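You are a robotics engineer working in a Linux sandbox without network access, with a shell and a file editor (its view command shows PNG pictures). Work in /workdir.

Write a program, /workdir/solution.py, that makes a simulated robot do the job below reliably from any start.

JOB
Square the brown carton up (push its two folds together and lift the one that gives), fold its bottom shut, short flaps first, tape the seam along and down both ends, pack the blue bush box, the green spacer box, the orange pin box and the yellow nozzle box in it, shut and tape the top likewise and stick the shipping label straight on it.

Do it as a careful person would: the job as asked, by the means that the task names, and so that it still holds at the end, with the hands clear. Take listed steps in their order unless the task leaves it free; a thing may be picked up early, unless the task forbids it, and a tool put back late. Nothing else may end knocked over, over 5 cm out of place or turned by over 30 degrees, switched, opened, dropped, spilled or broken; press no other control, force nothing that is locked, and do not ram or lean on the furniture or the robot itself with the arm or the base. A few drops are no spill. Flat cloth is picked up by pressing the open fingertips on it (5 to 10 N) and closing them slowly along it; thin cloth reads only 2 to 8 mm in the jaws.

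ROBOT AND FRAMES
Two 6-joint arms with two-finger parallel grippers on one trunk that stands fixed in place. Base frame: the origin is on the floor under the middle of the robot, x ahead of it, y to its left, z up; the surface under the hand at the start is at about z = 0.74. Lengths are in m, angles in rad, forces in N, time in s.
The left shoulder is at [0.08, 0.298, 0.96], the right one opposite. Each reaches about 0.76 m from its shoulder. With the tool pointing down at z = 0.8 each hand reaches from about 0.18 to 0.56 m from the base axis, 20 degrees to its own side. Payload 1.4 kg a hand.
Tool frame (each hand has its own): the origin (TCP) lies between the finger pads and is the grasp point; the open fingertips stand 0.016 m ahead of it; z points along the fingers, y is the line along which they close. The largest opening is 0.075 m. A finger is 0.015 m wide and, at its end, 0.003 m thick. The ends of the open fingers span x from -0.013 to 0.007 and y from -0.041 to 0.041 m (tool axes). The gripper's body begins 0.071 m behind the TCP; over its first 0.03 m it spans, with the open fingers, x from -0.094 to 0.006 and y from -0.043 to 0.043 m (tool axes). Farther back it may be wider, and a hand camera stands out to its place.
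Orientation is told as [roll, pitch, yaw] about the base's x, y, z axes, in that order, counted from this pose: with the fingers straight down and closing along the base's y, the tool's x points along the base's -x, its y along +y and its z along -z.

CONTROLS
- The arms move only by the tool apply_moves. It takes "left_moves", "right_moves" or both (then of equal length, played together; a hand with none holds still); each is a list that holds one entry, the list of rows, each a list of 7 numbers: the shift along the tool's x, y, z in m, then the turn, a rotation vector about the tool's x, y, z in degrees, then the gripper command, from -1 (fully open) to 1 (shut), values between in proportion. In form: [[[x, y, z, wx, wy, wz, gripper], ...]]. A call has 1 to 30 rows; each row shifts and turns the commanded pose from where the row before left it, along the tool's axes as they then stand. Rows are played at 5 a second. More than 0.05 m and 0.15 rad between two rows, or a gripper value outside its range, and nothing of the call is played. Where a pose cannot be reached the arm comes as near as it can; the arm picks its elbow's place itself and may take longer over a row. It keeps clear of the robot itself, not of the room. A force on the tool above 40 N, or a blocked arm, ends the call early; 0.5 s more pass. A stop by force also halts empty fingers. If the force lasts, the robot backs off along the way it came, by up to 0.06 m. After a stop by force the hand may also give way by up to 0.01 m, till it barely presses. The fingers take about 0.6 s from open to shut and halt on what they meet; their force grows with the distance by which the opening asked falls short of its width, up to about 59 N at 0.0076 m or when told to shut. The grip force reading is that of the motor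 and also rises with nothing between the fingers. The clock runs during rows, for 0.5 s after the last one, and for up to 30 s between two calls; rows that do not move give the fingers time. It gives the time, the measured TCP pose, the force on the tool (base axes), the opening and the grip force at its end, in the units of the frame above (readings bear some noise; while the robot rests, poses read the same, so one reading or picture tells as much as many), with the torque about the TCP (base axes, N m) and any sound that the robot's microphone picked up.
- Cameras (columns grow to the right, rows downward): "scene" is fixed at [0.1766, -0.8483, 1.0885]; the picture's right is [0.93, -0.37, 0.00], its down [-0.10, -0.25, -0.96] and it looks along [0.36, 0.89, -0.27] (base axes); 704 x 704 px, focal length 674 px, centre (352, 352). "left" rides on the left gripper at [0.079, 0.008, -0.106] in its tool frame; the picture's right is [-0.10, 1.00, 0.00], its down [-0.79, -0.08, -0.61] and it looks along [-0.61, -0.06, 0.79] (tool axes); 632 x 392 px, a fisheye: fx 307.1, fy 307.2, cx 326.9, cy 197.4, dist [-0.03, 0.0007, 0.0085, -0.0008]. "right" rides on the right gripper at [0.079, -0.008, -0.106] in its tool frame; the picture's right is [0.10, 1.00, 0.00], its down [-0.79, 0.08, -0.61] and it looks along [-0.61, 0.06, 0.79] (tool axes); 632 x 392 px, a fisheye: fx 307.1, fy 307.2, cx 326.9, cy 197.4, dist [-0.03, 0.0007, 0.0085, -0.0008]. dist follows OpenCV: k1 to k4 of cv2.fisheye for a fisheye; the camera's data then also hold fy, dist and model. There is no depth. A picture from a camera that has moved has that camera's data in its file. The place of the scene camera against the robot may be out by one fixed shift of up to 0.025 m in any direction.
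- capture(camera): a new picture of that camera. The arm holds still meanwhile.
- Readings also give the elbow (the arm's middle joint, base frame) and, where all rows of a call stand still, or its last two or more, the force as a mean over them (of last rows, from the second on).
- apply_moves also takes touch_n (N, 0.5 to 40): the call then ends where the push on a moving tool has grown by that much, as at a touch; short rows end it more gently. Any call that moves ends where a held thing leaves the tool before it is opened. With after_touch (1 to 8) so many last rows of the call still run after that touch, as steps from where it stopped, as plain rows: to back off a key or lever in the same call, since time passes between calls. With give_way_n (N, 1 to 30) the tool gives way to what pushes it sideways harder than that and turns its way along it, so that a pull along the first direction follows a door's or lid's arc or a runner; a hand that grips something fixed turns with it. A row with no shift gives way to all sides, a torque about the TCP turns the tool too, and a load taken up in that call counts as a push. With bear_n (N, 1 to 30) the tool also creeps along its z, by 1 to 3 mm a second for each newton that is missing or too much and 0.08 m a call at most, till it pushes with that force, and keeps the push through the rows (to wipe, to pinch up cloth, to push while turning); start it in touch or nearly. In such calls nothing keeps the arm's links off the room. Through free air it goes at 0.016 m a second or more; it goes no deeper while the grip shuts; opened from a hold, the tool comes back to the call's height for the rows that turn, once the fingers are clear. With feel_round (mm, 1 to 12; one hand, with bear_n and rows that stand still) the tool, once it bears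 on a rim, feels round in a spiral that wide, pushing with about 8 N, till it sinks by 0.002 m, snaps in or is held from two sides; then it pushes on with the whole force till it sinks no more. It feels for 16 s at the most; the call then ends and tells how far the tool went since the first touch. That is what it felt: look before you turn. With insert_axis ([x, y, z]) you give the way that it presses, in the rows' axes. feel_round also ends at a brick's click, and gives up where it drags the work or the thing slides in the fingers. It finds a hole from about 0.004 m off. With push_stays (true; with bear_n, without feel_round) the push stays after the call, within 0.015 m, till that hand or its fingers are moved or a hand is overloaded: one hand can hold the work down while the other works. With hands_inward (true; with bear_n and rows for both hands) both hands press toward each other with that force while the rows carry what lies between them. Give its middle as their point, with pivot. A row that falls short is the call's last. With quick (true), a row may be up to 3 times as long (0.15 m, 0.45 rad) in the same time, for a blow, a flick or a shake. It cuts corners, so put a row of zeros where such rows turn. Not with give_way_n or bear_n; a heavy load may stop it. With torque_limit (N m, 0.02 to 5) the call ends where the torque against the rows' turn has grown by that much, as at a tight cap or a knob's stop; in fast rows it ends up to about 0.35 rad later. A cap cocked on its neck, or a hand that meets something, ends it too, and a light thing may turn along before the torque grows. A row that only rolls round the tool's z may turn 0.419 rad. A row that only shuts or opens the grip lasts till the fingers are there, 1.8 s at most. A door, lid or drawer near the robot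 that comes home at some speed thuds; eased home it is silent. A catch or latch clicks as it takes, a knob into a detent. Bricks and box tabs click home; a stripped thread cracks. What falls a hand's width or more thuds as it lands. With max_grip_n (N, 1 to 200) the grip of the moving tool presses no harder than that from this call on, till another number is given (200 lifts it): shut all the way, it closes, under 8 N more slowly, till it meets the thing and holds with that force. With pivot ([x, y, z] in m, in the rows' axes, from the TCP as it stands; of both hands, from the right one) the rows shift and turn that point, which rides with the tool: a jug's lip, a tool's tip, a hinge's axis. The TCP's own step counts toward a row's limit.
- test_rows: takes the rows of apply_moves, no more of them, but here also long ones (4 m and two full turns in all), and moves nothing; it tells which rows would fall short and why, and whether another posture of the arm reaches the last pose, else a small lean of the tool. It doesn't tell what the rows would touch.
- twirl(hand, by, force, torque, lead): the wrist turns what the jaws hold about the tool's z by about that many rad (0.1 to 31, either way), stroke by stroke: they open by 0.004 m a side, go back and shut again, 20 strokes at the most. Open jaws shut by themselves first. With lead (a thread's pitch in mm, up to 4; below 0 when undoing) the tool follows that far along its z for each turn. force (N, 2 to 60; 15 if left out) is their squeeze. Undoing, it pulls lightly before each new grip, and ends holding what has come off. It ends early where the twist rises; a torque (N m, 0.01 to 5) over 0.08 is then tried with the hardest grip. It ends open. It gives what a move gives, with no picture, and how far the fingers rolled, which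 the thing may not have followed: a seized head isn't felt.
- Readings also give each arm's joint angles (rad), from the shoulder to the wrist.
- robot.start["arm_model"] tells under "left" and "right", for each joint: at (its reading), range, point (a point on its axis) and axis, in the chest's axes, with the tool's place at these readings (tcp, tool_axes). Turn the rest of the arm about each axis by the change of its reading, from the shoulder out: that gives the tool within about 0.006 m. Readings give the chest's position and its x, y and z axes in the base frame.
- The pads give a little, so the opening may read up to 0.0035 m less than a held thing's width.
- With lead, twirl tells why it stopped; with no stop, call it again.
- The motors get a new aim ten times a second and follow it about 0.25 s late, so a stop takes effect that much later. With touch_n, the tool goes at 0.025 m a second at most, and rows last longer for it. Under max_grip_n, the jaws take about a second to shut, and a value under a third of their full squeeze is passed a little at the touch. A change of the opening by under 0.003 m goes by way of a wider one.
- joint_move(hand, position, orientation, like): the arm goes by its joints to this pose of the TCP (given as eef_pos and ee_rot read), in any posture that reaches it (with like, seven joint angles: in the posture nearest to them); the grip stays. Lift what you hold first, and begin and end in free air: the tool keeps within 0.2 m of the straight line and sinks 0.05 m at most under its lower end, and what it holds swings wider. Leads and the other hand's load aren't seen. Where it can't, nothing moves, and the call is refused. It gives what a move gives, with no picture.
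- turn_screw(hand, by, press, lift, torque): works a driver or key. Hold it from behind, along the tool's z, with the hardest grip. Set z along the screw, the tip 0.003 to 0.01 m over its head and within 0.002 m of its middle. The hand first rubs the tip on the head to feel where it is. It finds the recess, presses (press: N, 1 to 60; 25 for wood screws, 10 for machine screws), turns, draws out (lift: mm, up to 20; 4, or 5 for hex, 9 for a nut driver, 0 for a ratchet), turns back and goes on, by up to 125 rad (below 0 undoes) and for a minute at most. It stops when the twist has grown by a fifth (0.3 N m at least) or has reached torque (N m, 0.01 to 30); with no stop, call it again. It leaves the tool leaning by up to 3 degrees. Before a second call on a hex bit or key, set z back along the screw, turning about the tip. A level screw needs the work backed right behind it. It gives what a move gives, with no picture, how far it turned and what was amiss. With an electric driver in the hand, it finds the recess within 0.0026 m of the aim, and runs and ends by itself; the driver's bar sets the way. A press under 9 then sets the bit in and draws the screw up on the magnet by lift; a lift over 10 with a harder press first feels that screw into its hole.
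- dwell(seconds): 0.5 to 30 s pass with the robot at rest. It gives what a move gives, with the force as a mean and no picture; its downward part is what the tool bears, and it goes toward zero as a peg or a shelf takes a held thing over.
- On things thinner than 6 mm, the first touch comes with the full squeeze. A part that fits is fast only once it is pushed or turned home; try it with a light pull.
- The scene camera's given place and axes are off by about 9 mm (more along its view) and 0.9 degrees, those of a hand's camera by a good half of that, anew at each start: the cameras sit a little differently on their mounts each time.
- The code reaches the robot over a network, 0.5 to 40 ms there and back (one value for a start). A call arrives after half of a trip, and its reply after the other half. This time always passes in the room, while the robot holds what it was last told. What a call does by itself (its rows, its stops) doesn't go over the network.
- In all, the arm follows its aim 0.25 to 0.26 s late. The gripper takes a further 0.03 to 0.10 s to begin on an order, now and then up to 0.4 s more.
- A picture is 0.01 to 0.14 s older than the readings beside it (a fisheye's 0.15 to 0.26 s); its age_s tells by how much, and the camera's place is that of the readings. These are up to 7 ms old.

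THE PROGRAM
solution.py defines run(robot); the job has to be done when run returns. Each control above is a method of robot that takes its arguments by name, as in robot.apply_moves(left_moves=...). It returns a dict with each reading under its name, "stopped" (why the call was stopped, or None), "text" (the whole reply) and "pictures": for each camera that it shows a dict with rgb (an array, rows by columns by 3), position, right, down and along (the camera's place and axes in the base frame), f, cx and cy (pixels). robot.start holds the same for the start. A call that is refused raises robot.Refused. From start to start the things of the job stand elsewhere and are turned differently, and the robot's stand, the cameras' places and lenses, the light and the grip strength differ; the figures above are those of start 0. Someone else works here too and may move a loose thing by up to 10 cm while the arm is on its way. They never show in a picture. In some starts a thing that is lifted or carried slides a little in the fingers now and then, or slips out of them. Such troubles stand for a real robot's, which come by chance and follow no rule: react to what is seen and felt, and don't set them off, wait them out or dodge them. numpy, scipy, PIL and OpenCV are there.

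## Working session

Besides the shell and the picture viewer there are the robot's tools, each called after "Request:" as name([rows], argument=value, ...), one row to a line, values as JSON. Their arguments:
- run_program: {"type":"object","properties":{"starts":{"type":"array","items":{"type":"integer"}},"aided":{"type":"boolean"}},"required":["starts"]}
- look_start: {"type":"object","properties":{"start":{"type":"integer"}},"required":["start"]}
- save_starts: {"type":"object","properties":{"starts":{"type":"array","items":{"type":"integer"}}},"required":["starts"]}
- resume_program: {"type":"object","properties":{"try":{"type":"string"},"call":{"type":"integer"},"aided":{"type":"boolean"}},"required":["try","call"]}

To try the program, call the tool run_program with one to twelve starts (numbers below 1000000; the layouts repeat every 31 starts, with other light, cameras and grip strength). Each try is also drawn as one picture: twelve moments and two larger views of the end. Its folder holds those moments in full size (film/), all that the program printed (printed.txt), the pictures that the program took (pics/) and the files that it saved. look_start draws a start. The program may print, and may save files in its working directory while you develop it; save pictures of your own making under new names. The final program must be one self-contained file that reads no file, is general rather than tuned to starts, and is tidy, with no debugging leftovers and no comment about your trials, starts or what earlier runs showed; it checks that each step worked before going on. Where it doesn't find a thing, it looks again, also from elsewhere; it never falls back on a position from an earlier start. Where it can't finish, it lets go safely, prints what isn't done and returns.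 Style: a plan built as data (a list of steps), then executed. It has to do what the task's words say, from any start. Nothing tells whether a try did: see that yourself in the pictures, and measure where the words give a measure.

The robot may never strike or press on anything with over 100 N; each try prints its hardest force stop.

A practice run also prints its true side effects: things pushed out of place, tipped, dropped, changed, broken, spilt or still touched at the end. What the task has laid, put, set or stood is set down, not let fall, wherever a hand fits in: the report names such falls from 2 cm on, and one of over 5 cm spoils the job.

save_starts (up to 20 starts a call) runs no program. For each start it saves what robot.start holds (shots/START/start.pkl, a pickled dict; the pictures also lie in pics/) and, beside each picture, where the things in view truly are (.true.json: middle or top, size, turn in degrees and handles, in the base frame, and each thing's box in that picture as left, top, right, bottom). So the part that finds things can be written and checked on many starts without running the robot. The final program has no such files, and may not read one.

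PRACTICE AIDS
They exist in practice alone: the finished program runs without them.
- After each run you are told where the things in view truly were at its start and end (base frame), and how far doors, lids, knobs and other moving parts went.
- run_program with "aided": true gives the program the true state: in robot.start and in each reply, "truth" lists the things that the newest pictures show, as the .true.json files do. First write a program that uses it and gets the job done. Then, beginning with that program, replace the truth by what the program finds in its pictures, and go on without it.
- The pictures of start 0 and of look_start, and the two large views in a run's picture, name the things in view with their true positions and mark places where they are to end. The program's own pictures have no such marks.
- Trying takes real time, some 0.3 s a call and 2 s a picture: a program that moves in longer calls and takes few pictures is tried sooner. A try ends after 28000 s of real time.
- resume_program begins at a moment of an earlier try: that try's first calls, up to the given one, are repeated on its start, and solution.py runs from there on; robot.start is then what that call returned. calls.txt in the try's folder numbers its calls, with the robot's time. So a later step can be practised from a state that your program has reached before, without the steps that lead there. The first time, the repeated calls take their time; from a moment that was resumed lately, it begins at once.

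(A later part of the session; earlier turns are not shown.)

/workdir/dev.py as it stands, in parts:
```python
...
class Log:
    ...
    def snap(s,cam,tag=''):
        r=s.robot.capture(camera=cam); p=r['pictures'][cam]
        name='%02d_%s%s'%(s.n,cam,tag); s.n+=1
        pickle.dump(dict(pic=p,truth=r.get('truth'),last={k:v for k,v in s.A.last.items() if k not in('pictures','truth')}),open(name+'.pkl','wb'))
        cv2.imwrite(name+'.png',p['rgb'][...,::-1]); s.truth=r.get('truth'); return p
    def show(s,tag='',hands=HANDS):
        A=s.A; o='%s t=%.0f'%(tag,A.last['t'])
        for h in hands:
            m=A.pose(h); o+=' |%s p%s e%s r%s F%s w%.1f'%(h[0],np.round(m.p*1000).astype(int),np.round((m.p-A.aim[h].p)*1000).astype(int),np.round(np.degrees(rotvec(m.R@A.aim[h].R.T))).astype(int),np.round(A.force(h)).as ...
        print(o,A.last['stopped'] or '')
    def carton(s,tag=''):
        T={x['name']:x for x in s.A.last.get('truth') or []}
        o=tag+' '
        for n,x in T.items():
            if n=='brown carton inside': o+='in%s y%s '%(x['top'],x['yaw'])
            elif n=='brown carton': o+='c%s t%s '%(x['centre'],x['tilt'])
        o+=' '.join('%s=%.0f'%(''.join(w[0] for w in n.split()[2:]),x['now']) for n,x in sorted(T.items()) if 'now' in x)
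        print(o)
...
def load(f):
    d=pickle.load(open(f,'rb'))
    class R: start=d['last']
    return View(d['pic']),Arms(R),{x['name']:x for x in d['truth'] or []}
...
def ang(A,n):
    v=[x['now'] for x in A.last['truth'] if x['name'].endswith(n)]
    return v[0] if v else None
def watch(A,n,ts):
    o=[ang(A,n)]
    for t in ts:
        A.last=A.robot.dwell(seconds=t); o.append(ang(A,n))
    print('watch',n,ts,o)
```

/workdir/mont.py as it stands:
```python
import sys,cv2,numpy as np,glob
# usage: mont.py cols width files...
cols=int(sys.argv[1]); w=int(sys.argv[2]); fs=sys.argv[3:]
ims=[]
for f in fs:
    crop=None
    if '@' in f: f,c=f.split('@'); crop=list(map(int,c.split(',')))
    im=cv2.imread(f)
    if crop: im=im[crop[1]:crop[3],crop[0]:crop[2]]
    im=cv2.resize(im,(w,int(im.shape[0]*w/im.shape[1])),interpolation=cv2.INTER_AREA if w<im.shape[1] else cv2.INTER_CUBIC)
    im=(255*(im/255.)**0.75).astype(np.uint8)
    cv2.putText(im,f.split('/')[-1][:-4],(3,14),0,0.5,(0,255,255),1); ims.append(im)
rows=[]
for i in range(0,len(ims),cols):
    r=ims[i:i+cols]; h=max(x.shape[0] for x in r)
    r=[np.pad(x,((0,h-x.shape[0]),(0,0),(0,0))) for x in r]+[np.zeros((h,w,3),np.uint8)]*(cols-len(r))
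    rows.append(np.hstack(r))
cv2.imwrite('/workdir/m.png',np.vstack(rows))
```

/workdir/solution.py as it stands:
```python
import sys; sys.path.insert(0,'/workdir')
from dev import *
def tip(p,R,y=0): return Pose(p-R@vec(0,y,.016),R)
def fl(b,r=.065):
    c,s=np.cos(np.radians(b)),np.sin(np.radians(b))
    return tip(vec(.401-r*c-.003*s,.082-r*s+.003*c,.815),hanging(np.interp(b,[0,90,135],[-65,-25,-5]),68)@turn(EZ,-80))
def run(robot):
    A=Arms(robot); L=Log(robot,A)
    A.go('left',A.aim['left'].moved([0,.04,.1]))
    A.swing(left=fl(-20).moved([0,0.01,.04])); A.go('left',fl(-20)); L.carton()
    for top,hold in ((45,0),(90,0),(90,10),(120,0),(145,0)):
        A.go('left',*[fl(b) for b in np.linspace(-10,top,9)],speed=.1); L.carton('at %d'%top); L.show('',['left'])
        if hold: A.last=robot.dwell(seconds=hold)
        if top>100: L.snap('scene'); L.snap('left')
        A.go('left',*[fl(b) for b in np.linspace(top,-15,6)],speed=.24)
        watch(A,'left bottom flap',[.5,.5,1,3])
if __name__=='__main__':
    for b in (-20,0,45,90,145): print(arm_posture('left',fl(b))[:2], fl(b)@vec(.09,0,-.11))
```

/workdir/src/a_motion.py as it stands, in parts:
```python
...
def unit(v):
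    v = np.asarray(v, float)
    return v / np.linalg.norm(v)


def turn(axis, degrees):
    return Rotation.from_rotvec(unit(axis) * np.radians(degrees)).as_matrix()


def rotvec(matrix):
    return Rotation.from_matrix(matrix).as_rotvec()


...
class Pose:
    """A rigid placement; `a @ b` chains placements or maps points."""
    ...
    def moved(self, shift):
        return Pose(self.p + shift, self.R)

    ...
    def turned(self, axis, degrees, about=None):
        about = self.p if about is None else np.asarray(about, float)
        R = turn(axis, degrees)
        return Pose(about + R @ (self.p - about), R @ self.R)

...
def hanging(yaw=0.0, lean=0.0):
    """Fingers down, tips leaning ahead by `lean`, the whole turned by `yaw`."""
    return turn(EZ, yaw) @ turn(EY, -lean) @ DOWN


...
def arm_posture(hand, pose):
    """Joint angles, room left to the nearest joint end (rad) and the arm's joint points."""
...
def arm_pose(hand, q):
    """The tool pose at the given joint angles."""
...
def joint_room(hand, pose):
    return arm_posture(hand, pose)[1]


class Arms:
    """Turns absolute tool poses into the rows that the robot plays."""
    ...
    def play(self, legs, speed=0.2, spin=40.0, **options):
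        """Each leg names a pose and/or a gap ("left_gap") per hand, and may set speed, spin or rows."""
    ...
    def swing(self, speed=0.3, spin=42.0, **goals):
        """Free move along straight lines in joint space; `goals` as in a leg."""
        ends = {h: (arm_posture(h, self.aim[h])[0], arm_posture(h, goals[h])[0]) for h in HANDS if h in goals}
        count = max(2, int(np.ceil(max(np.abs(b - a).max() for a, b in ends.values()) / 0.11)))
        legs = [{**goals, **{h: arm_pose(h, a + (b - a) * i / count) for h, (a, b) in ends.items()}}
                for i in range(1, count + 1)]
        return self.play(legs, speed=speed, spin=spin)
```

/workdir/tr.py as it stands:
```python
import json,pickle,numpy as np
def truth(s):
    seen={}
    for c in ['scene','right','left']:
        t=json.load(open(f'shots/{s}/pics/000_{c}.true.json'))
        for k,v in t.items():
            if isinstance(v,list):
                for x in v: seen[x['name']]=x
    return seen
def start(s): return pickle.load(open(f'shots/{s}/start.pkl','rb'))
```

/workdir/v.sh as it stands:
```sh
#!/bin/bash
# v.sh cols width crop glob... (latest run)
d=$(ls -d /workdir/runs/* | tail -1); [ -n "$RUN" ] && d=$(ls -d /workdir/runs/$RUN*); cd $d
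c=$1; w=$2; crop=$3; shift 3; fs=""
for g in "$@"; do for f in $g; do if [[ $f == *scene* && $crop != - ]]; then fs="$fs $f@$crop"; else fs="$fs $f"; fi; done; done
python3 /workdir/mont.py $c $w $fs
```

View /workdir/start0/pics/000_scene.png

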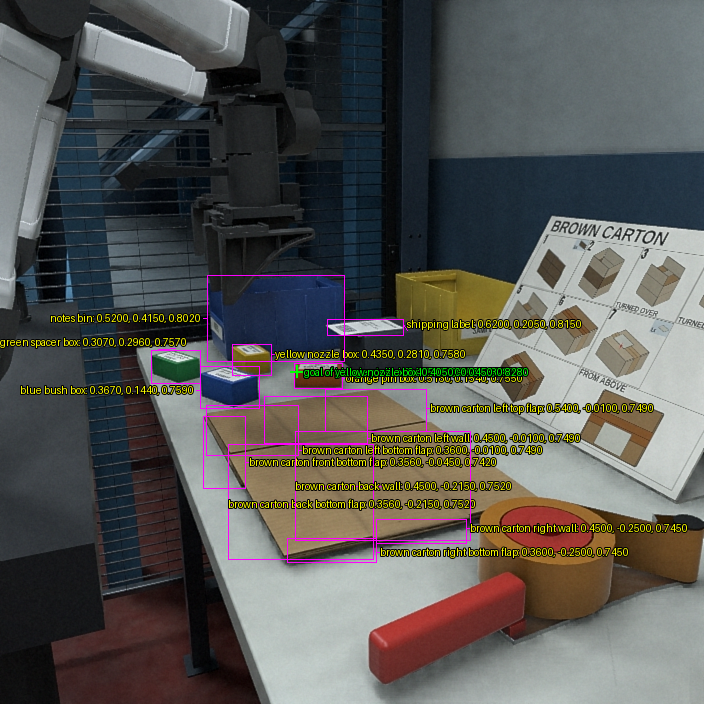

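```bash
cd /workdir; python3 -c "
from tr import *
T=truth(0)
for n,x in T.items(): print({k:v for k,v in x.items() if k!='box'})
"; tail -c 1500 runs/016_start0/printed.txt; ls runs/016_start0
```

```text
{'name': 'brown carton', 'centre': [0.45, -0.045, 0.742], 'size': [0.24, 0.101, 0.004], 'yaw': -90.0, 'tilt': 0, 'foot_top_z': [0.74, 0.743]}
{'name': 'blue bush box', 'centre': [0.367, 0.144, 0.759], 'size': [0.05, 0.08, 0.038], 'yaw': -154.0, 'tilt': 0, 'foot_top_z': [0.74, 0.778]}
{'name': 'brown carton inside', 'top': [0.405, -0.045, 0.828], 'size': [0.228, 0.158], 'yaw': -90.0}
{'name': 'green spacer box', 'centre': [0.307, 0.296, 0.757], 'size': [0.045, 0.08, 0.034], 'yaw': -155.0, 'tilt': 0, 'foot_top_z': [0.74, 0.774]}
{'name': 'orange pin box', 'centre': [0.516, 0.154, 0.755], 'size': [0.04, 0.075, 0.03], 'yaw': 67.0, 'tilt': 0, 'foot_top_z': [0.74, 0.77]}
{'name': 'yellow nozzle box', 'centre': [0.435, 0.281, 0.758], 'size': [0.045, 0.07, 0.036], 'yaw': -174.0, 'tilt': 0, 'foot_top_z': [0.74, 0.776]}
{'name': 'shipping label', 'centre': [0.62, 0.205, 0.815], 'size': [0.076, 0.114, 0.0], 'yaw': -90.0, 'tilt': 0, 'foot_top_z': [0.814, 0.816]}
{'name': 'brown carton front bottom flap', 'centre': [0.356, -0.045, 0.742], 'handles': [[0.321, -0.006, 0.742]], 'moves': 'turns', 'axis': [0.0, 1.0, 0.0], 'pivot': [0.399, -0.045, 0.742], 'now': 0.0, 'shut_open': [90.0, 0.0]}
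{'name': 'brown carton left bottom flap', 'centre': [0.36, -0.01, 0.749], 'handles': [[0.325, -0.037, 0.75]], 'moves': 'turns', 'axis': [0.0, -1.0, 0.03], 'pivot': [0.403, -0.01, 0.749], 'now': 0.0, 'shut_open': [90.0, 0.0]}
{'name': 'brown carton back bottom flap', 'centre': [0.356, -0.215, 0.752], 'handles': [[0.321, -0.254, 0.752]], 'moves': 'turns', 'axis': [0.0, -1.0, 0.0], 'pivot': [0.399, -0.215, 0.752], 'now': 0.0, 'shut_open': [90.0, 0.0]}
{'name': 'brown carton left wall', 'centre': [0.45, -0.01, 0.749], 'moves': 'turns', 'axis': [-1.0, 0.0, 0.0], 'pivot': [0.45, -0.095, 0.75], 'now': 2.0, 'shut_open': [90.0, 0.0]}
{'name': 'brown carton right bottom flap', 'centre': [0.36, -0.25, 0.745], 'handles': [[0.325, -0.223, 0.744]], 'moves': 'turns', 'axis': [0.0, 1.0, -0.03], 'pivot': [0.403, -0.25, 0.745], 'now': -0.0, 'shut_open': [90.0, 0.0]}
{'name': 'brown carton back wall', 'centre': [0.45, -0.215, 0.752], 'moves': 'turns', 'axis': [-1.0, 0.0, 0.0], 'pivot': [0.45, -0.335, 0.75], 'now': 178.0, 'shut_open': [90.0, 0.0]}
{'name': 'notes bin', 'centre': [0.52, 0.415, 0.802], 'size': [0.15, 0.235, 0.125], 'yaw': -90.0, 'tilt': 0, 'foot_top_z': [0.74, 0.865], 'handles': [[0.406, 0.415, 0.805]]}
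{'name': 'brown carton right wall', 'centre': [0.45, -0.25, 0.745], 'moves': 'turns', 'axis': [-1.0, 0.0, 0.0], 'pivot': [0.45, -0.165, 0.743], 'now': 2.0, 'shut_open': [90.0, 0.0]}
{'name': 'brown carton left top flap', 'centre': [0.54, -0.01, 0.749], 'handles': [[0.575, -0.01, 0.749]], 'moves': 'turns', 'axis': [0.0, 1.0, -0.03], 'pivot': [0.497, -0.01, 0.749], 'now': 0.0, 'shut_open': [90.0, 0.0]}
 c[0.449, -0.038, 0.742] t0 bbf=0 btf=0 bw=92 fbf=0 lbf=0 ltf=1 lw=88 rbf=-0 rtf=0 rw=88
at 45 c[0.449, -0.038, 0.742] t0 bbf=0 btf=0 bw=92 fbf=0 lbf=50 ltf=1 lw=88 rbf=-0 rtf=0 rw=88
 t=28 |l p[345  42 824] e[ 2 -6  3] r[-3 -1  0] F[-3  6  7] w0.0 
watch left bottom flap [0.5, 0.5, 1, 3] [22.2, 22.2, 22.2, 22.2, 22.1]
at 90 c[0.465, -0.045, 0.742] t0 bbf=0 btf=0 bw=91 fbf=0 lbf=76 ltf=1 lw=89 rbf=-0 rtf=0 rw=89
 t=39 |l p[386  20 822] e[ 2 -4  1] r[-2  0  1] F[-2  4  2] w0.0 
watch left bottom flap [0.5, 0.5, 1, 3] [37.2, 37.2, 37.2, 37.2, 37.2]
at 90 c[0.472, -0.049, 0.742] t0 bbf=0 btf=0 bw=91 fbf=0 lbf=67 ltf=1 lw=89 rbf=-0 rtf=0 rw=89
 t=51 |l p[383  14 824] e[-2 -9  3] r[-3  0 -1] F[-2  2 -2] w0.0 
watch left bottom flap [0.5, 0.5, 1, 3] [37.2, 37.2, 37.2, 37.2, 37.2]
at 120 c[0.501, -0.066, 0.742] t0 bbf=0 btf=0 bw=90 fbf=0 lbf=48 ltf=1 lw=90 rbf=-0 rtf=0 rw=90
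 t=73 |l p[416  18 824] e[-1 -9  3] r[-3  0 -1] F[-2  1  3] w0.0 
watch left bottom flap [0.5, 0.5, 1, 3] [37.1, 37.1, 37.1, 37.1, 37.1]
at 145 c[0.51, -0.073, 0.742] t0 in[0.471, -0.049, 0.828] y-122.0 bbf=0 btf=0 bw=90 fbf=0 lbf=29 ltf=1 lw=90 rbf=-0 rtf=0 rw=90
 t=87 |l p[437  35 824] e[-1 -9  3] r[-3  0 -1] F[-2  0  1] w0.0 
watch left bottom flap [0.5, 0.5, 1, 3] [28.7, 28.7, 28.7, 28.7, 28.7]
00_scene.pkl
00_scene.png
01_left.pkl
01_left.png
02_scene.pkl
02_scene.png
03_left.pkl
03_left.png
calls.txt
film
film.png
pics
printed.txt
solution.py
```

```bash
cd /workdir; cat > lay.py <<'E'
from tr import *
import cv2,sys
S=200
def px(x,y): return (int(150-y*S),int(200-x*S))
ims=[]
col={'blue':(255,80,0),'green':(0,160,0),'orange':(0,128,255),'yellow':(0,220,220)}
for s in range(31):
    T=truth(s); im=np.full((205,320,3),255,np.uint8)
    for x in (.2,.4,.6): cv2.line(im,px(x,.7),px(x,-.8),(225,225,225))
    for y in (-.6,-.3,0,.3,.6): cv2.line(im,px(0,y),px(1,y),(225,225,225))
    for n,x in T.items():
        if 'size' not in x or 'inside' in n or n=='brown carton': continue
        c=x.get('centre',x.get('top')); 
        sz=x['size']; a=np.radians(x.get('yaw',0)); R=np.array([[np.cos(a),-np.sin(a)],[np.sin(a),np.cos(a)]])
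        if 'carton' in n: continue
        P=np.array([[1,1],[1,-1],[-1,-1],[-1,1]])*np.array(sz[:2])/2@R.T+c[:2]
        cv2.polylines(im,[np.array([px(*p) for p in P])],True,col.get(n.split()[0],(0,0,0)))
    x=T.get('brown carton')
    if x:
        a=np.radians(x['yaw']+90); R=np.array([[np.cos(a),-np.sin(a)],[np.sin(a),np.cos(a)]])
        P=np.array([[.136,.12],[.136,-.29],[-.136,-.29],[-.136,.12]])@R.T+x['centre'][:2]
        cv2.polylines(im,[np.array([px(*p) for p in P])],True,(30,80,140))
    cv2.putText(im,str(s),(3,200),0,.5,(0,0,255)); ims.append(im)
ims+=[np.zeros_like(im)]*4
cv2.imwrite('m.png',np.vstack([np.hstack(ims[i:i+5]) for i in range(0,35,5)]))
E
python3 lay.py
```

```text
(no output)
```

View /workdir/m.png

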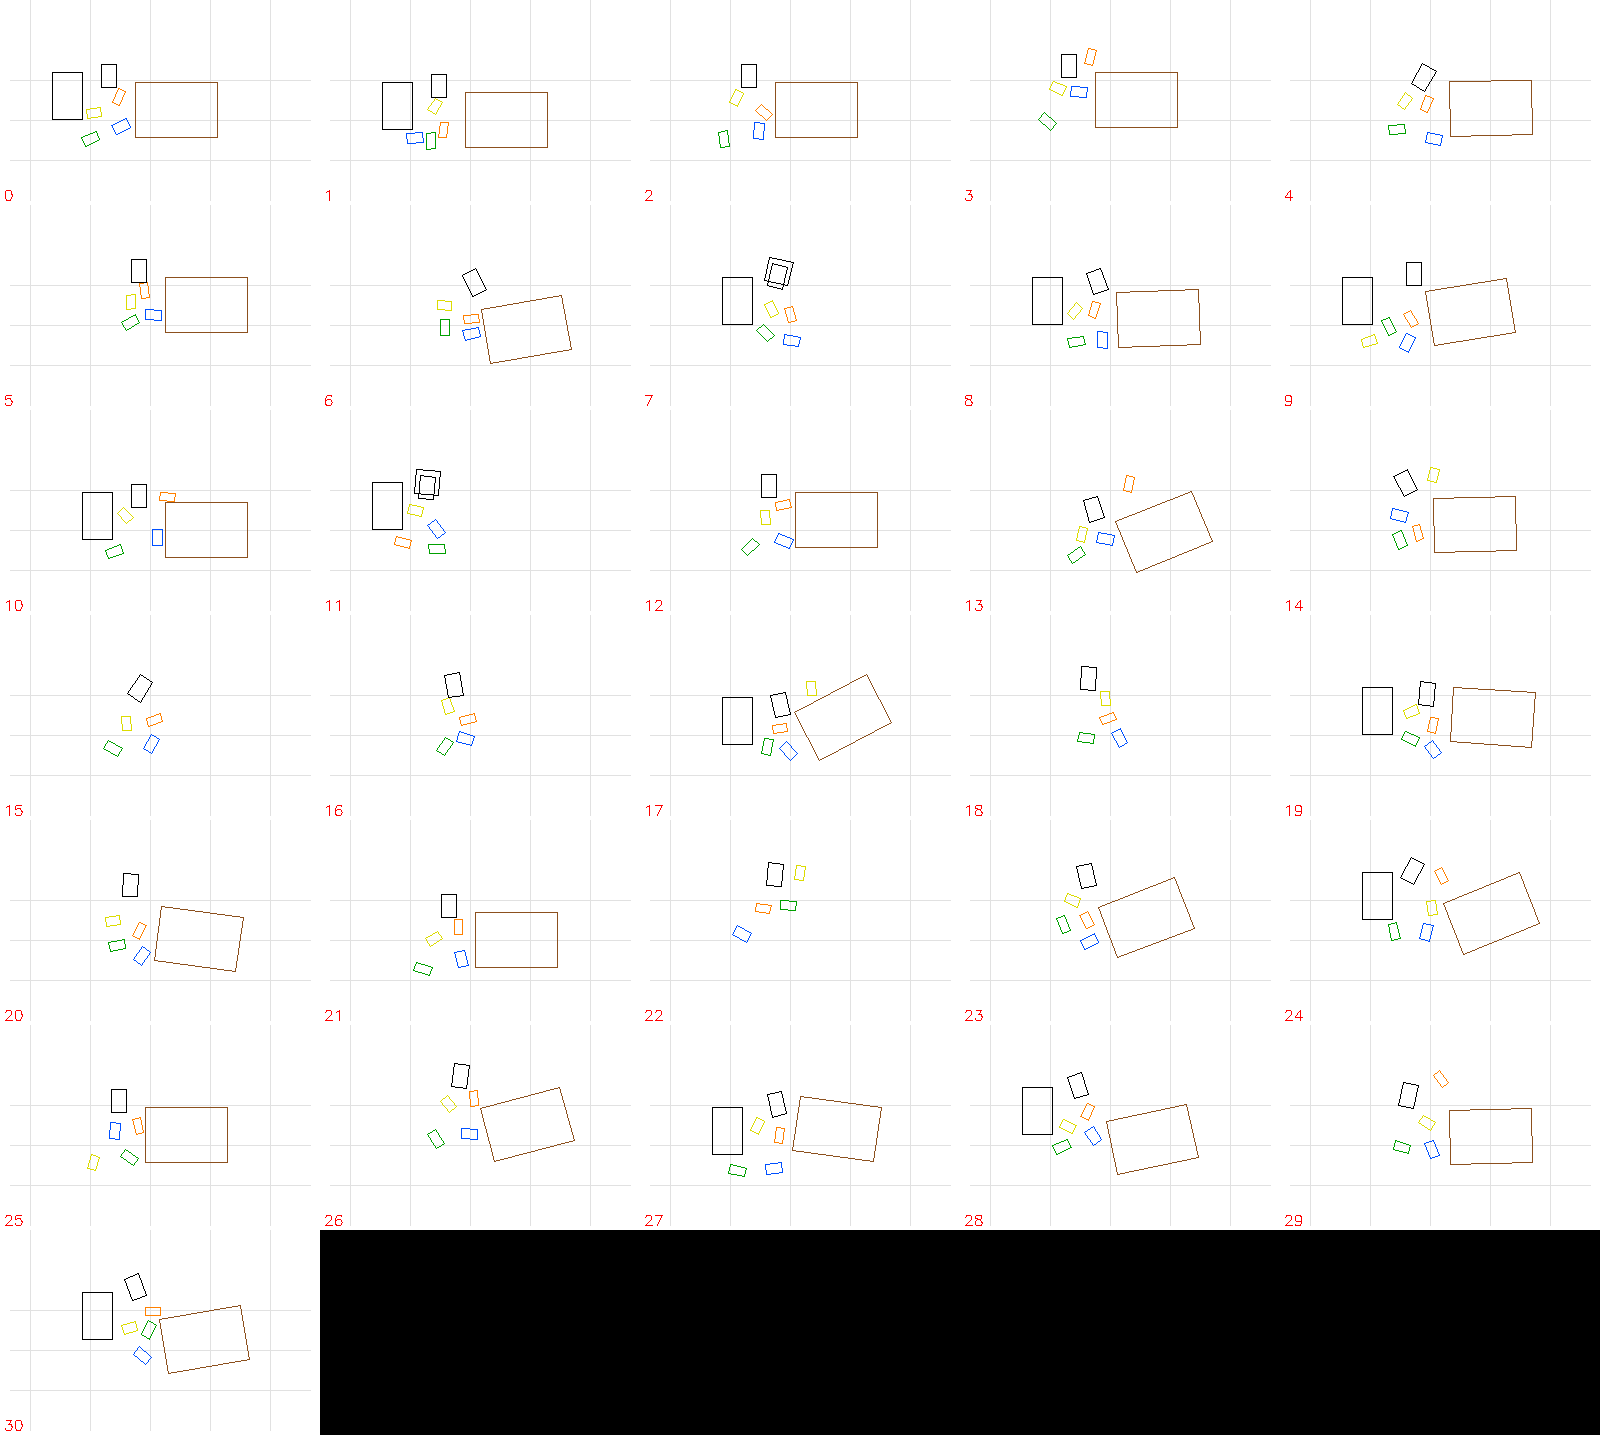

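```bash
cd /workdir; ls runs/012_start0/*.png runs/013_start0/*.png runs/014_start0/*.png runs/015_start0/*.png runs/00[1-3]*/*.png | tr '\n' ' '; cat runs/012_start0/solution.py; RUN=012 ./v.sh 2 800 - '0[0-3]*.png'
```

```text
runs/003_start0/film.png runs/012_start0/00_right.png runs/012_start0/01_right.png runs/012_start0/02_right.png runs/012_start0/03_scene.png runs/012_start0/04_scene.png runs/012_start0/05_scene.png runs/012_start0/06_right.png runs/012_start0/film.png runs/013_start0/00_scene.png runs/013_start0/01_scene.png runs/013_start0/02_scene.png runs/013_start0/03_scene.png runs/013_start0/04_scene.png runs/013_start0/05_scene.png runs/013_start0/06_scene.png runs/013_start0/07_scene.png runs/013_start0/08_scene.png runs/013_start0/film.png runs/014_start0/00_scene.png runs/014_start0/01_scene.png runs/014_start0/film.png runs/015_start0/00_scene.png runs/015_start0/01_scene.png runs/015_start0/02_scene.png runs/015_start0/03_scene.png runs/015_start0/film.png import sys; sys.path.insert(0,'/workdir')
from dev import *
def run(robot):
    A=Arms(robot); L=Log(robot,A)
    G=Pose([.385,-.489,.769],turn(EZ,10)); gr=Pose([.035,0,-.008],hanging(0,30))
    def gs(): print([(x['centre'],x['yaw'],x['tilt'],x['handles']) for x in A.last['truth'] if 'gun' in x['name']])
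    A.swing(right=(G@gr).moved([0,0,.1]),right_gap=.05); L.snap('right')
    A.go('right',G@gr,speed=.1); L.snap('right')
    A.go('right',gap=0); L.show('',['right']); gs()
    A.go('right',(G@gr).moved([0,0,.12]),speed=.1); L.show('',['right']); gs(); L.snap('right')
    G2=Pose([.25,-.4,.95],turn(EZ,-60)); A.go('right',G2@gr); L.show('',['right']); gs(); L.snap('scene')
    G2=Pose([.2,-.42,.97],turn(EZ,-30)@turn(EX,65)); A.go('right',G2@gr); L.show('',['right']); gs(); L.snap('scene')
    G2=Pose([.3,-.4,.97],turn(EZ,-110)); A.go('right',G2@gr); L.show('',['right']); gs(); L.snap('scene');L.snap('right')
```

View /workdir/m.png

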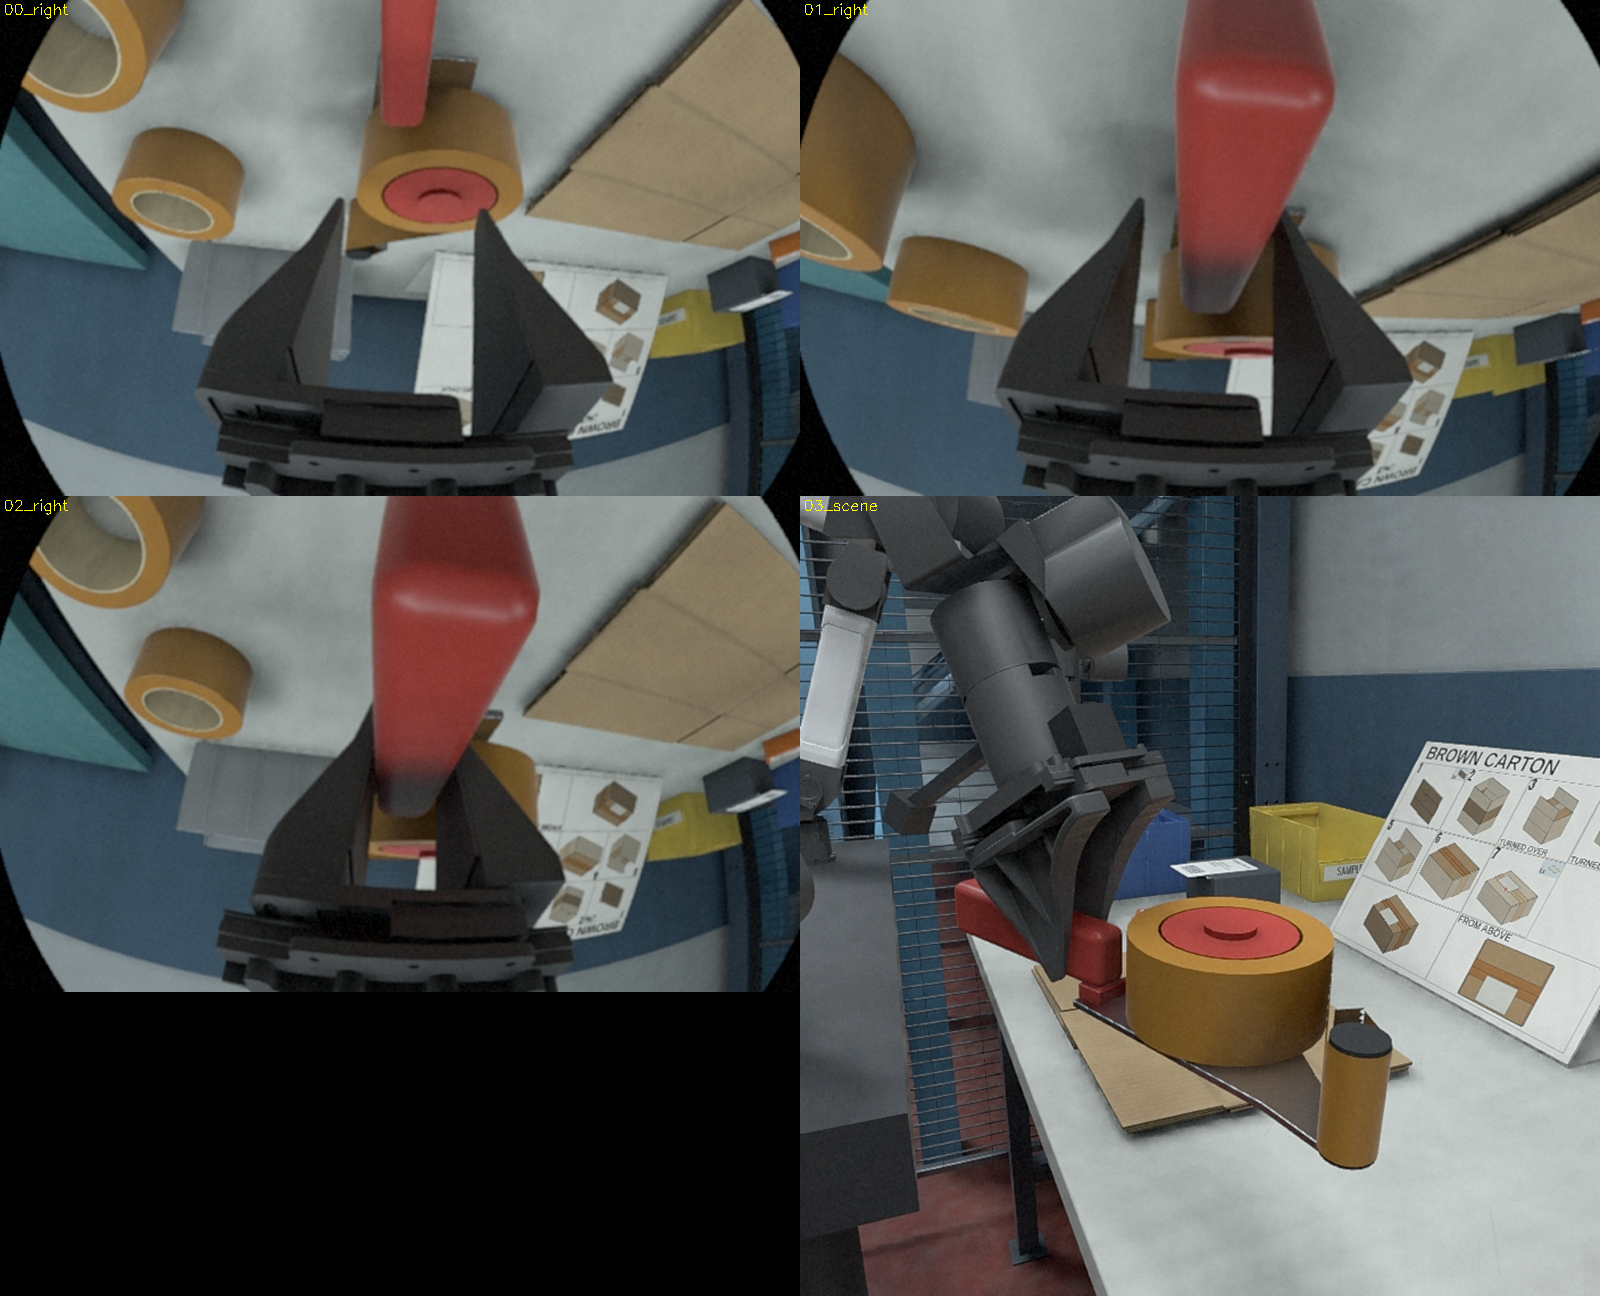

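```bash
cd /workdir; cat > solution.py <<'E'
import sys; sys.path.insert(0,'/workdir')
from dev import *
def tip(p,R,y=0): return Pose(p-R@vec(0,y,.016),R)
RL=lambda t,l=2:turn(EX,-t)@hanging(0,l); RR=lambda t,l=2:turn(EX,t)@hanging(0,l)
X=.44; g=.016
def at(th,ro,H):
    c=lambda a:np.cos(np.radians(a)); s=lambda a:np.sin(np.radians(a))
    l=vec(X,H+.2435*c(ro),.7435+.2435*s(ro)); r=vec(X,H-.1735*c(th-ro),.7435+.1735*s(th-ro))
    d=unit(r-l)
    return dict(left=tip(l+d*.004,RL(np.interp(ro,[0,40,90,135],[25,40,38,38]),np.interp(ro,[0,90,135],[2,15,22]))),right=tip(r-d*.004,RR(np.interp(th,[0,30],[25,38]))))
def run(robot):
    A=Arms(robot); L=Log(robot,A)
    a=lambda:ang(A,'right wall')
    o=g/2+.003
    A.swing(left=tip([X,.09,.82],RL(25),-o),right=tip([X,-.345,.82],RR(25),o),left_gap=g,right_gap=g)
    A.play([dict(left=tip([X,.095,.739],RL(25),o),right=tip([X,-.355,.740],RR(25),-o))],speed=.08); L.show()
    l=tip([X,.068,.739],RL(25),o); r=tip([X,-.33,.740],RR(25),-o)
    A.play([dict(left=l,right=r)],speed=.03); L.show(); L.carton(); L.snap('right');L.snap('left')
    for i in range(1,9):
        s=A.play([dict(left=l.turned(EX,-3*i,l@WRIST).moved([0,-.003*i,.001*i]),right=r.turned(EX,3*i,r@WRIST).moved([0,.003*i,.002*i]))],speed=.03); L.show(str(a()))
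        if a()>10 or s: break
    L.snap('scene');L.carton()
    if a()<4: return
    for ps in ([(30,0,-.165),(45,20,-.15)],[(60,55,-.10),(75,75,-.06)],[(90,90,-.02)]):
        A.play([at(*p) for p in ps],speed=.08); L.show(); L.carton(); L.snap('scene')
    A.go('right',A.aim['right'].moved([0,-.04,.02]),A.aim['right'].moved([0,-.2,.12]))
    for t in (105,120,135,150):
        A.go('left',at(t,t,-.02)['left'],speed=.08); L.show(str(a()),['left']); 
    L.snap('scene');L.carton()
    for t in (120,100,85):
        A.go('left',at(t,t,-.02)['left'].moved([0,.01,.01]),speed=.08); L.show(str(a()),['left'])
    A.go('left',A.aim['left'].moved([0,.1,.04])); watch(A,'right wall',[1,1,2,4]); L.carton(); L.snap('scene')
if __name__=='__main__':
    for p in [(30,0,-.165),(45,20,-.15),(60,55,-.10),(75,75,-.06),(90,90,-.02),(120,120,-.02),(135,135,-.02),(150,150,-.02)]:
        print(p,[joint_room(h,x).round(2) for h,x in at(*p).items()])
E
python3 solution.py
```

```text
(30, 0, -0.165) [np.float64(1.01), np.float64(0.4)]
(45, 20, -0.15) [np.float64(0.95), np.float64(0.46)]
(60, 55, -0.1) [np.float64(0.85), np.float64(0.71)]
(75, 75, -0.06) [np.float64(0.8), np.float64(0.85)]
(90, 90, -0.02) [np.float64(0.82), np.float64(0.87)]
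(120, 120, -0.02) [np.float64(0.78), np.float64(0.87)]
(135, 135, -0.02) [np.float64(0.63), np.float64(0.87)]
(150, 150, -0.02) [np.float64(0.43), np.float64(0.87)]
```

Request:
run_program(starts=[0], aided=true)

```text
start 0: the program ran to its end; ended at 14 s after 13 calls; force stops 1, the hardest at 42 N; side effects: pk carton back is still touched; picture: runs/017_start0/film.png
truly, at the start (base frame, m): brown carton middle [0.45, -0.045, 0.742], turned -90.0 degrees; blue bush box middle [0.367, 0.144, 0.759], turned -154.0 degrees; brown carton inside top [0.405, -0.045, 0.828], turned -90.0 degrees; green spacer box middle [0.307, 0.296, 0.757], turned -155.0 degrees; orange pin box middle [0.516, 0.154, 0.755], turned 67.0 degrees; yellow nozzle box middle [0.435, 0.281, 0.758], turned -174.0 degrees; shipping label middle [0.62, 0.205, 0.815], turned -90.0 degrees; brown carton front bottom flap middle [0.356, -0.045, 0.742], turned to 0.0 degrees (shut 90.0, open 0.0); brown carton left bottom flap middle [0.36, -0.01, 0.749], turned to 0.0 degrees (shut 90.0, open 0.0); brown carton back bottom flap middle [0.356, -0.215, 0.752], turned to 0.0 degrees (shut 90.0, open 0.0); brown carton left wall middle [0.45, -0.01, 0.749], turned to 2.0 degrees (shut 90.0, open 0.0); brown carton right bottom flap middle [0.36, -0.25, 0.745], turned to -0.0 degrees (shut 90.0, open 0.0); brown carton back wall middle [0.45, -0.215, 0.752], turned to 178.0 degrees (shut 90.0, open 0.0); notes bin middle [0.52, 0.415, 0.802], turned -90.0 degrees; brown carton right wall middle [0.45, -0.25, 0.745], turned to 2.0 degrees (shut 90.0, open 0.0); brown carton left top flap middle [0.54, -0.01, 0.749], turned to 0.0 degrees (shut 90.0, open 0.0)
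truly, at the end (base frame, m): brown carton middle [0.456, -0.047, 0.742], turned -88.0 degrees; blue bush box middle [0.367, 0.144, 0.759], turned -154.0 degrees; brown carton inside top [0.412, -0.049, 0.829], turned -88.0 degrees; green spacer box middle [0.307, 0.296, 0.757], turned -155.0 degrees; orange pin box middle [0.516, 0.154, 0.755], turned 67.0 degrees; yellow nozzle box middle [0.435, 0.281, 0.758], turned -174.0 degrees; shipping label middle [0.62, 0.205, 0.815], turned -90.0 degrees; brown carton right wall middle [0.465, -0.252, 0.745], turned to 2.0 degrees (shut 90.0, open 0.0); brown carton left wall middle [0.455, -0.012, 0.749], turned to 2.0 degrees (shut 90.0, open 0.0); brown carton right bottom flap middle [0.375, -0.256, 0.745], turned to 0.3 degrees (shut 90.0, open 0.0); brown carton back wall middle [0.464, -0.217, 0.752], turned to 178.0 degrees (shut 90.0, open 0.0); red tape gun middle [0.474, -0.458, 0.769], turned 8.0 degrees; brown carton left bottom flap middle [0.365, -0.016, 0.749], turned to -0.0 degrees (shut 90.0, open 0.0); brown carton right top flap middle [0.555, -0.248, 0.745], turned to -0.0 degrees (shut 90.0, open 0.0); brown carton left top flap middle [0.545, -0.008, 0.749], turned to 0.0 degrees (shut 90.0, open 0.0); brown carton back bottom flap middle [0.37, -0.221, 0.752], turned to 0.0 degrees (shut 90.0, open 0.0)
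truly, parts that move: brown carton front bottom flap turns from 90 (shut) to 0 (open) degrees: 0 at the start, 0 to 0 on the way, 0 at the end; brown carton left bottom flap turns from 90 (shut) to 0 (open) degrees: 0 at the start, 0 to 0 on the way, -0 at the end; brown carton back bottom flap turns from 90 (shut) to 0 (open) degrees: 0 at the start, 0 to 0 on the way, 0 at the end; brown carton left wall turns from 90 (shut) to 0 (open) degrees: 2 at the start, 2 to 3.7 on the way, 2 at the end; brown carton right bottom flap turns from 90 (shut) to 0 (open) degrees: -0 at the start, -0 to 0.3 on the way, 0.3 at the end; brown carton back wall turns from 90 (shut) to 0 (open) degrees: 178 at the start, 176.3 to 178 on the way, 178 at the end; brown carton right wall turns from 90 (shut) to 0 (open) degrees: 2 at the start, 2 to 3.7 on the way, 2 at the end; brown carton left top flap turns from 90 (shut) to 0 (open) degrees: 0 at the start, 0 to 0 on the way, 0 at the end
 t=4 |l p[440  92 759] e[0 0 1] r[0 0 0] F[-2  0  1] w16.5 |r p[ 440 -349  766] e[1 3 6] r[1 0 0] F[-2  1 10] w15.6 
 t=6 |l p[439  79 758] e[ 0 15  0] r[3 0 0] F[-4 10  8] w16.0 |r p[ 440 -332  760] e[ 0 -5  1] r[-1  0  0] F[ 3 -6  5] w15.9 
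 c[0.45, -0.046, 0.744] t1 in[0.405, -0.048, 0.831] y-90.0 bbf=0 bw=178 lbf=0 ltf=0 lw=2 rbf=0 rtf=-0 rw=2
2.0 t=7 |l p[439  78 759] e[-1 24 -4] r[6 0 0] F[-2 12  7] w15.9 |r p[ 440 -331  761] e[  1 -15  -4] r[-4  0  1] F[ 2 -8  2] w16.4 
2.0 t=8 |l p[438  76 759] e[-1 33 -9] r[9 0 0] F[ 0 16  9] w16.0 |r p[ 444 -330  762] e[  4 -24  -9] r[-7 -2  2] F[-2 -8  0] w16.6 
2.0 t=9 |l p[439  75 759] e[ -1  42 -15] r[12  0  0] F[ 5 20  9] w15.9 |r p[ 447 -328  764] e[  8 -34 -14] r[-10  -3   2] F[  1 -12  -1] w16.9 
2.0 t=10 |l p[438  74 759] e[ -1  51 -21] r[14 -1  0] F[-1 24 10] w15.7 |r p[ 448 -327  765] e[  9 -42 -20] r[-12  -4   3] F[  2 -15  -1] w17.2 
3.2 t=11 |l p[438  72 759] e[ -1  59 -27] r[17 -1  1] F[-4 28 11] w15.3 |r p[ 452 -326  767] e[ 13 -51 -26] r[-15  -5   3] F[  2 -18  -1] w17.4 
3.7 t=12 |l p[438  70 760] e[ -1  67 -34] r[20 -1  1] F[ 2 32 10] w15.1 |r p[ 453 -325  769] e[ 14 -60 -31] r[-18  -6   4] F[  4 -24  -1] w17.7 
   NOTE stopped in row 3 (left hand): the force on the tool passed its limit at 42 N (the readings are from after the stop); the commanded pose is now the measured one
2.0 t=14 |l p[438  78 759] e[0 0 0] r[0 0 0] F[-1  1  2] w15.0 |r p[ 458 -334  766] e[0 0 0] r[0 0 0] F[-2  1  1] w16.0 stopped in row 3 (left hand): the force on the tool passed its limit at 42 N (the readings are from after the stop); the commanded pose is now the measured one
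 c[0.456, -0.049, 0.742] t0 in[0.412, -0.051, 0.829] y-87.0 bbf=0 bw=178 lbf=-0 ltf=0 lw=2 rbf=0 rtf=-0 rw=2
```

```bash
cd /workdir; head -n 14 $(ls -d runs/* | tail -1)/printed.txt; ./v.sh 4 450 0,100,600,620 '0*.png'
```

```text
 t=4 |l p[440  92 759] e[0 0 1] r[0 0 0] F[-2  0  1] w16.5 |r p[ 440 -349  766] e[1 3 6] r[1 0 0] F[-2  1 10] w15.6 
 t=6 |l p[439  79 758] e[ 0 15  0] r[3 0 0] F[-4 10  8] w16.0 |r p[ 440 -332  760] e[ 0 -5  1] r[-1  0  0] F[ 3 -6  5] w15.9 
 c[0.45, -0.046, 0.744] t1 in[0.405, -0.048, 0.831] y-90.0 bbf=0 bw=178 lbf=0 ltf=0 lw=2 rbf=0 rtf=-0 rw=2
2.0 t=7 |l p[439  78 759] e[-1 24 -4] r[6 0 0] F[-2 12  7] w15.9 |r p[ 440 -331  761] e[  1 -15  -4] r[-4  0  1] F[ 2 -8  2] w16.4 
2.0 t=8 |l p[438  76 759] e[-1 33 -9] r[9 0 0] F[ 0 16  9] w16.0 |r p[ 444 -330  762] e[  4 -24  -9] r[-7 -2  2] F[-2 -8  0] w16.6 
2.0 t=9 |l p[439  75 759] e[ -1  42 -15] r[12  0  0] F[ 5 20  9] w15.9 |r p[ 447 -328  764] e[  8 -34 -14] r[-10  -3   2] F[  1 -12  -1] w16.9 
2.0 t=10 |l p[438  74 759] e[ -1  51 -21] r[14 -1  0] F[-1 24 10] w15.7 |r p[ 448 -327  765] e[  9 -42 -20] r[-12  -4   3] F[  2 -15  -1] w17.2 
3.2 t=11 |l p[438  72 759] e[ -1  59 -27] r[17 -1  1] F[-4 28 11] w15.3 |r p[ 452 -326  767] e[ 13 -51 -26] r[-15  -5   3] F[  2 -18  -1] w17.4 
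3.7 t=12 |l p[438  70 760] e[ -1  67 -34] r[20 -1  1] F[ 2 32 10] w15.1 |r p[ 453 -325  769] e[ 14 -60 -31] r[-18  -6   4] F[  4 -24  -1] w17.7 
   NOTE stopped in row 3 (left hand): the force on the tool passed its limit at 42 N (the readings are from after the stop); the commanded pose is now the measured one
2.0 t=14 |l p[438  78 759] e[0 0 0] r[0 0 0] F[-1  1  2] w15.0 |r p[ 458 -334  766] e[0 0 0] r[0 0 0] F[-2  1  1] w16.0 stopped in row 3 (left hand): the force on the tool passed its limit at 42 N (the readings are from after the stop); the commanded pose is now the measured one
 c[0.456, -0.049, 0.742] t0 in[0.412, -0.051, 0.829] y-87.0 bbf=0 bw=178 lbf=-0 ltf=0 lw=2 rbf=0 rtf=-0 rw=2
```

View /workdir/m.png

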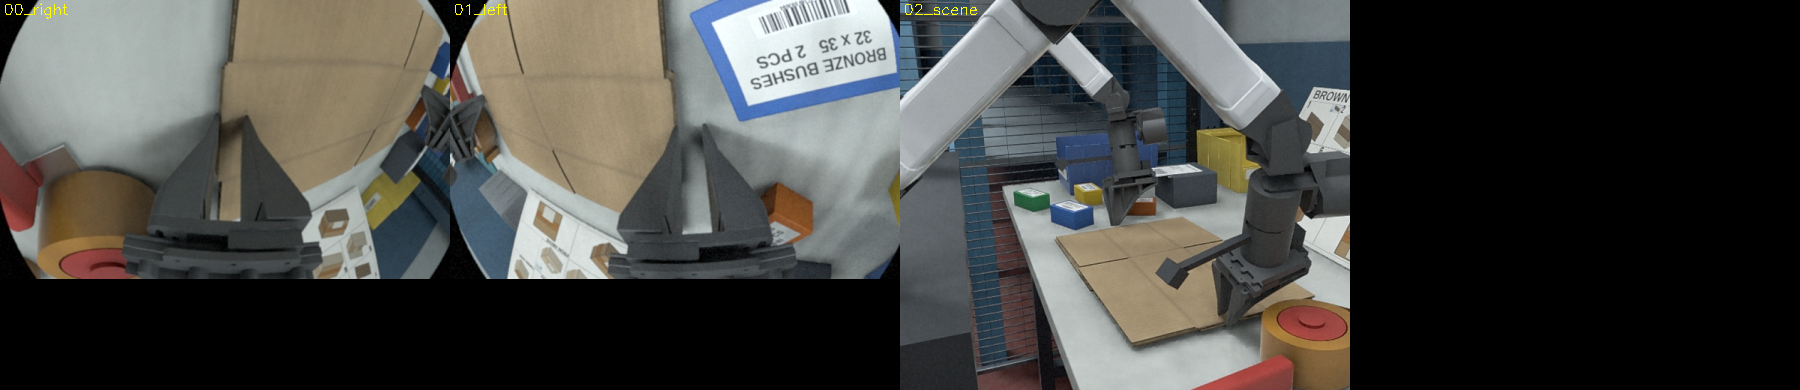

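```bash
cd /workdir; cat > t2.py <<'E'
from dev import *
def tip(p,R,y=0): return Pose(p-R@vec(0,y,.016),R)
RL=lambda t,l=2:turn(EX,-t)@hanging(0,l); RR=lambda t,l=2:turn(EX,t)@hanging(0,l)
X=.44;o=.011
l=tip([X,.068,.739],RL(25),o); r=tip([X,-.33,.740],RR(25),-o)
def jac(h,q):
    P=arm_pose(h,q); J=[]
    for i in range(6):
        Q=arm_pose(h,q+1e-5*np.eye(6)[i]); J.append(np.r_[Q.p-P.p,rotvec(Q.R@P.R.T)]/1e-5)
    return np.array(J)
v,A,T=load('runs/017_start0/00_right.pkl')
for h,P in (('left',l),('right',r)):
    q=np.array(A.last[h+'_joint angles']); q=np.delete(q,2); qc=arm_posture(h,P)[0]
    tau=jac(h,q)@np.r_[A.last[h+'_contact_force'],A.last[h+'_wrist_torque']]
    print(q-qc,tau,tau/(q-qc))
E
python3 t2.py
cat >> dev.py <<'E'
HIST=[]
_p2=Arms.play
def _logged(self,legs,**k):
    r=_p2(self,legs,**k)
    HIST.append(dict(aim={h:(p.p,p.R) for h,p in self.aim.items()},last={k:v for k,v in self.last.items() if k!='pictures'}))
    pickle.dump(HIST,open('hist.pk','wb')); return r
Arms.play=_logged
E
python3 - <<'E'
s=open('/workdir/solution.py').read()
a=s.index("    A.swing(left=tip([X,.09"); b=s.index("    L.snap('scene');L.carton()\n    if a()<4")
s=s[:a]+'''    A.swing(left=tip([X,.087,.82],RL(30),o),right=tip([X,-.35,.82],RR(25),-o),left_gap=g,right_gap=g)
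    A.play([dict(left=tip([X,.087,.740],RL(30),o),right=tip([X,-.35,.742],RR(25),-o))],speed=.08); L.show()
    l=tip([X,.078,.741],RL(30),o); r=tip([X,-.338,.743],RR(25),-o)
    for i,up in ((2,0),(4,0),(6,0),(7,0),(7,.015),(7,.04)):
        s=A.play([dict(left=l.turned(EX,-2.5*i,l@WRIST).moved([0,-.003*i,0]),right=r.turned(EX,2.8*i,r@WRIST).moved([0,.003*i,up]))],speed=.05); L.show(str(a()))
        if i==4: L.snap('right');L.snap('left')
'''+s[b:]
open('/workdir/solution.py','w').write(s)
E
```

```text
[-0.012 -0.007 -0.003  0.043  0.048 -0.025] [-2.789 -1.722  1.08   1.621  0.531 -0.382] [ 234.83   239.417 -371.594   37.485   10.995   15.266]
[-0.006 -0.004 -0.003  0.003  0.014 -0.013] [-2.154 -2.732 -2.29  -0.603  0.447 -0.232] [ 345.347  617.903  744.661 -181.226   32.42    17.946]
```

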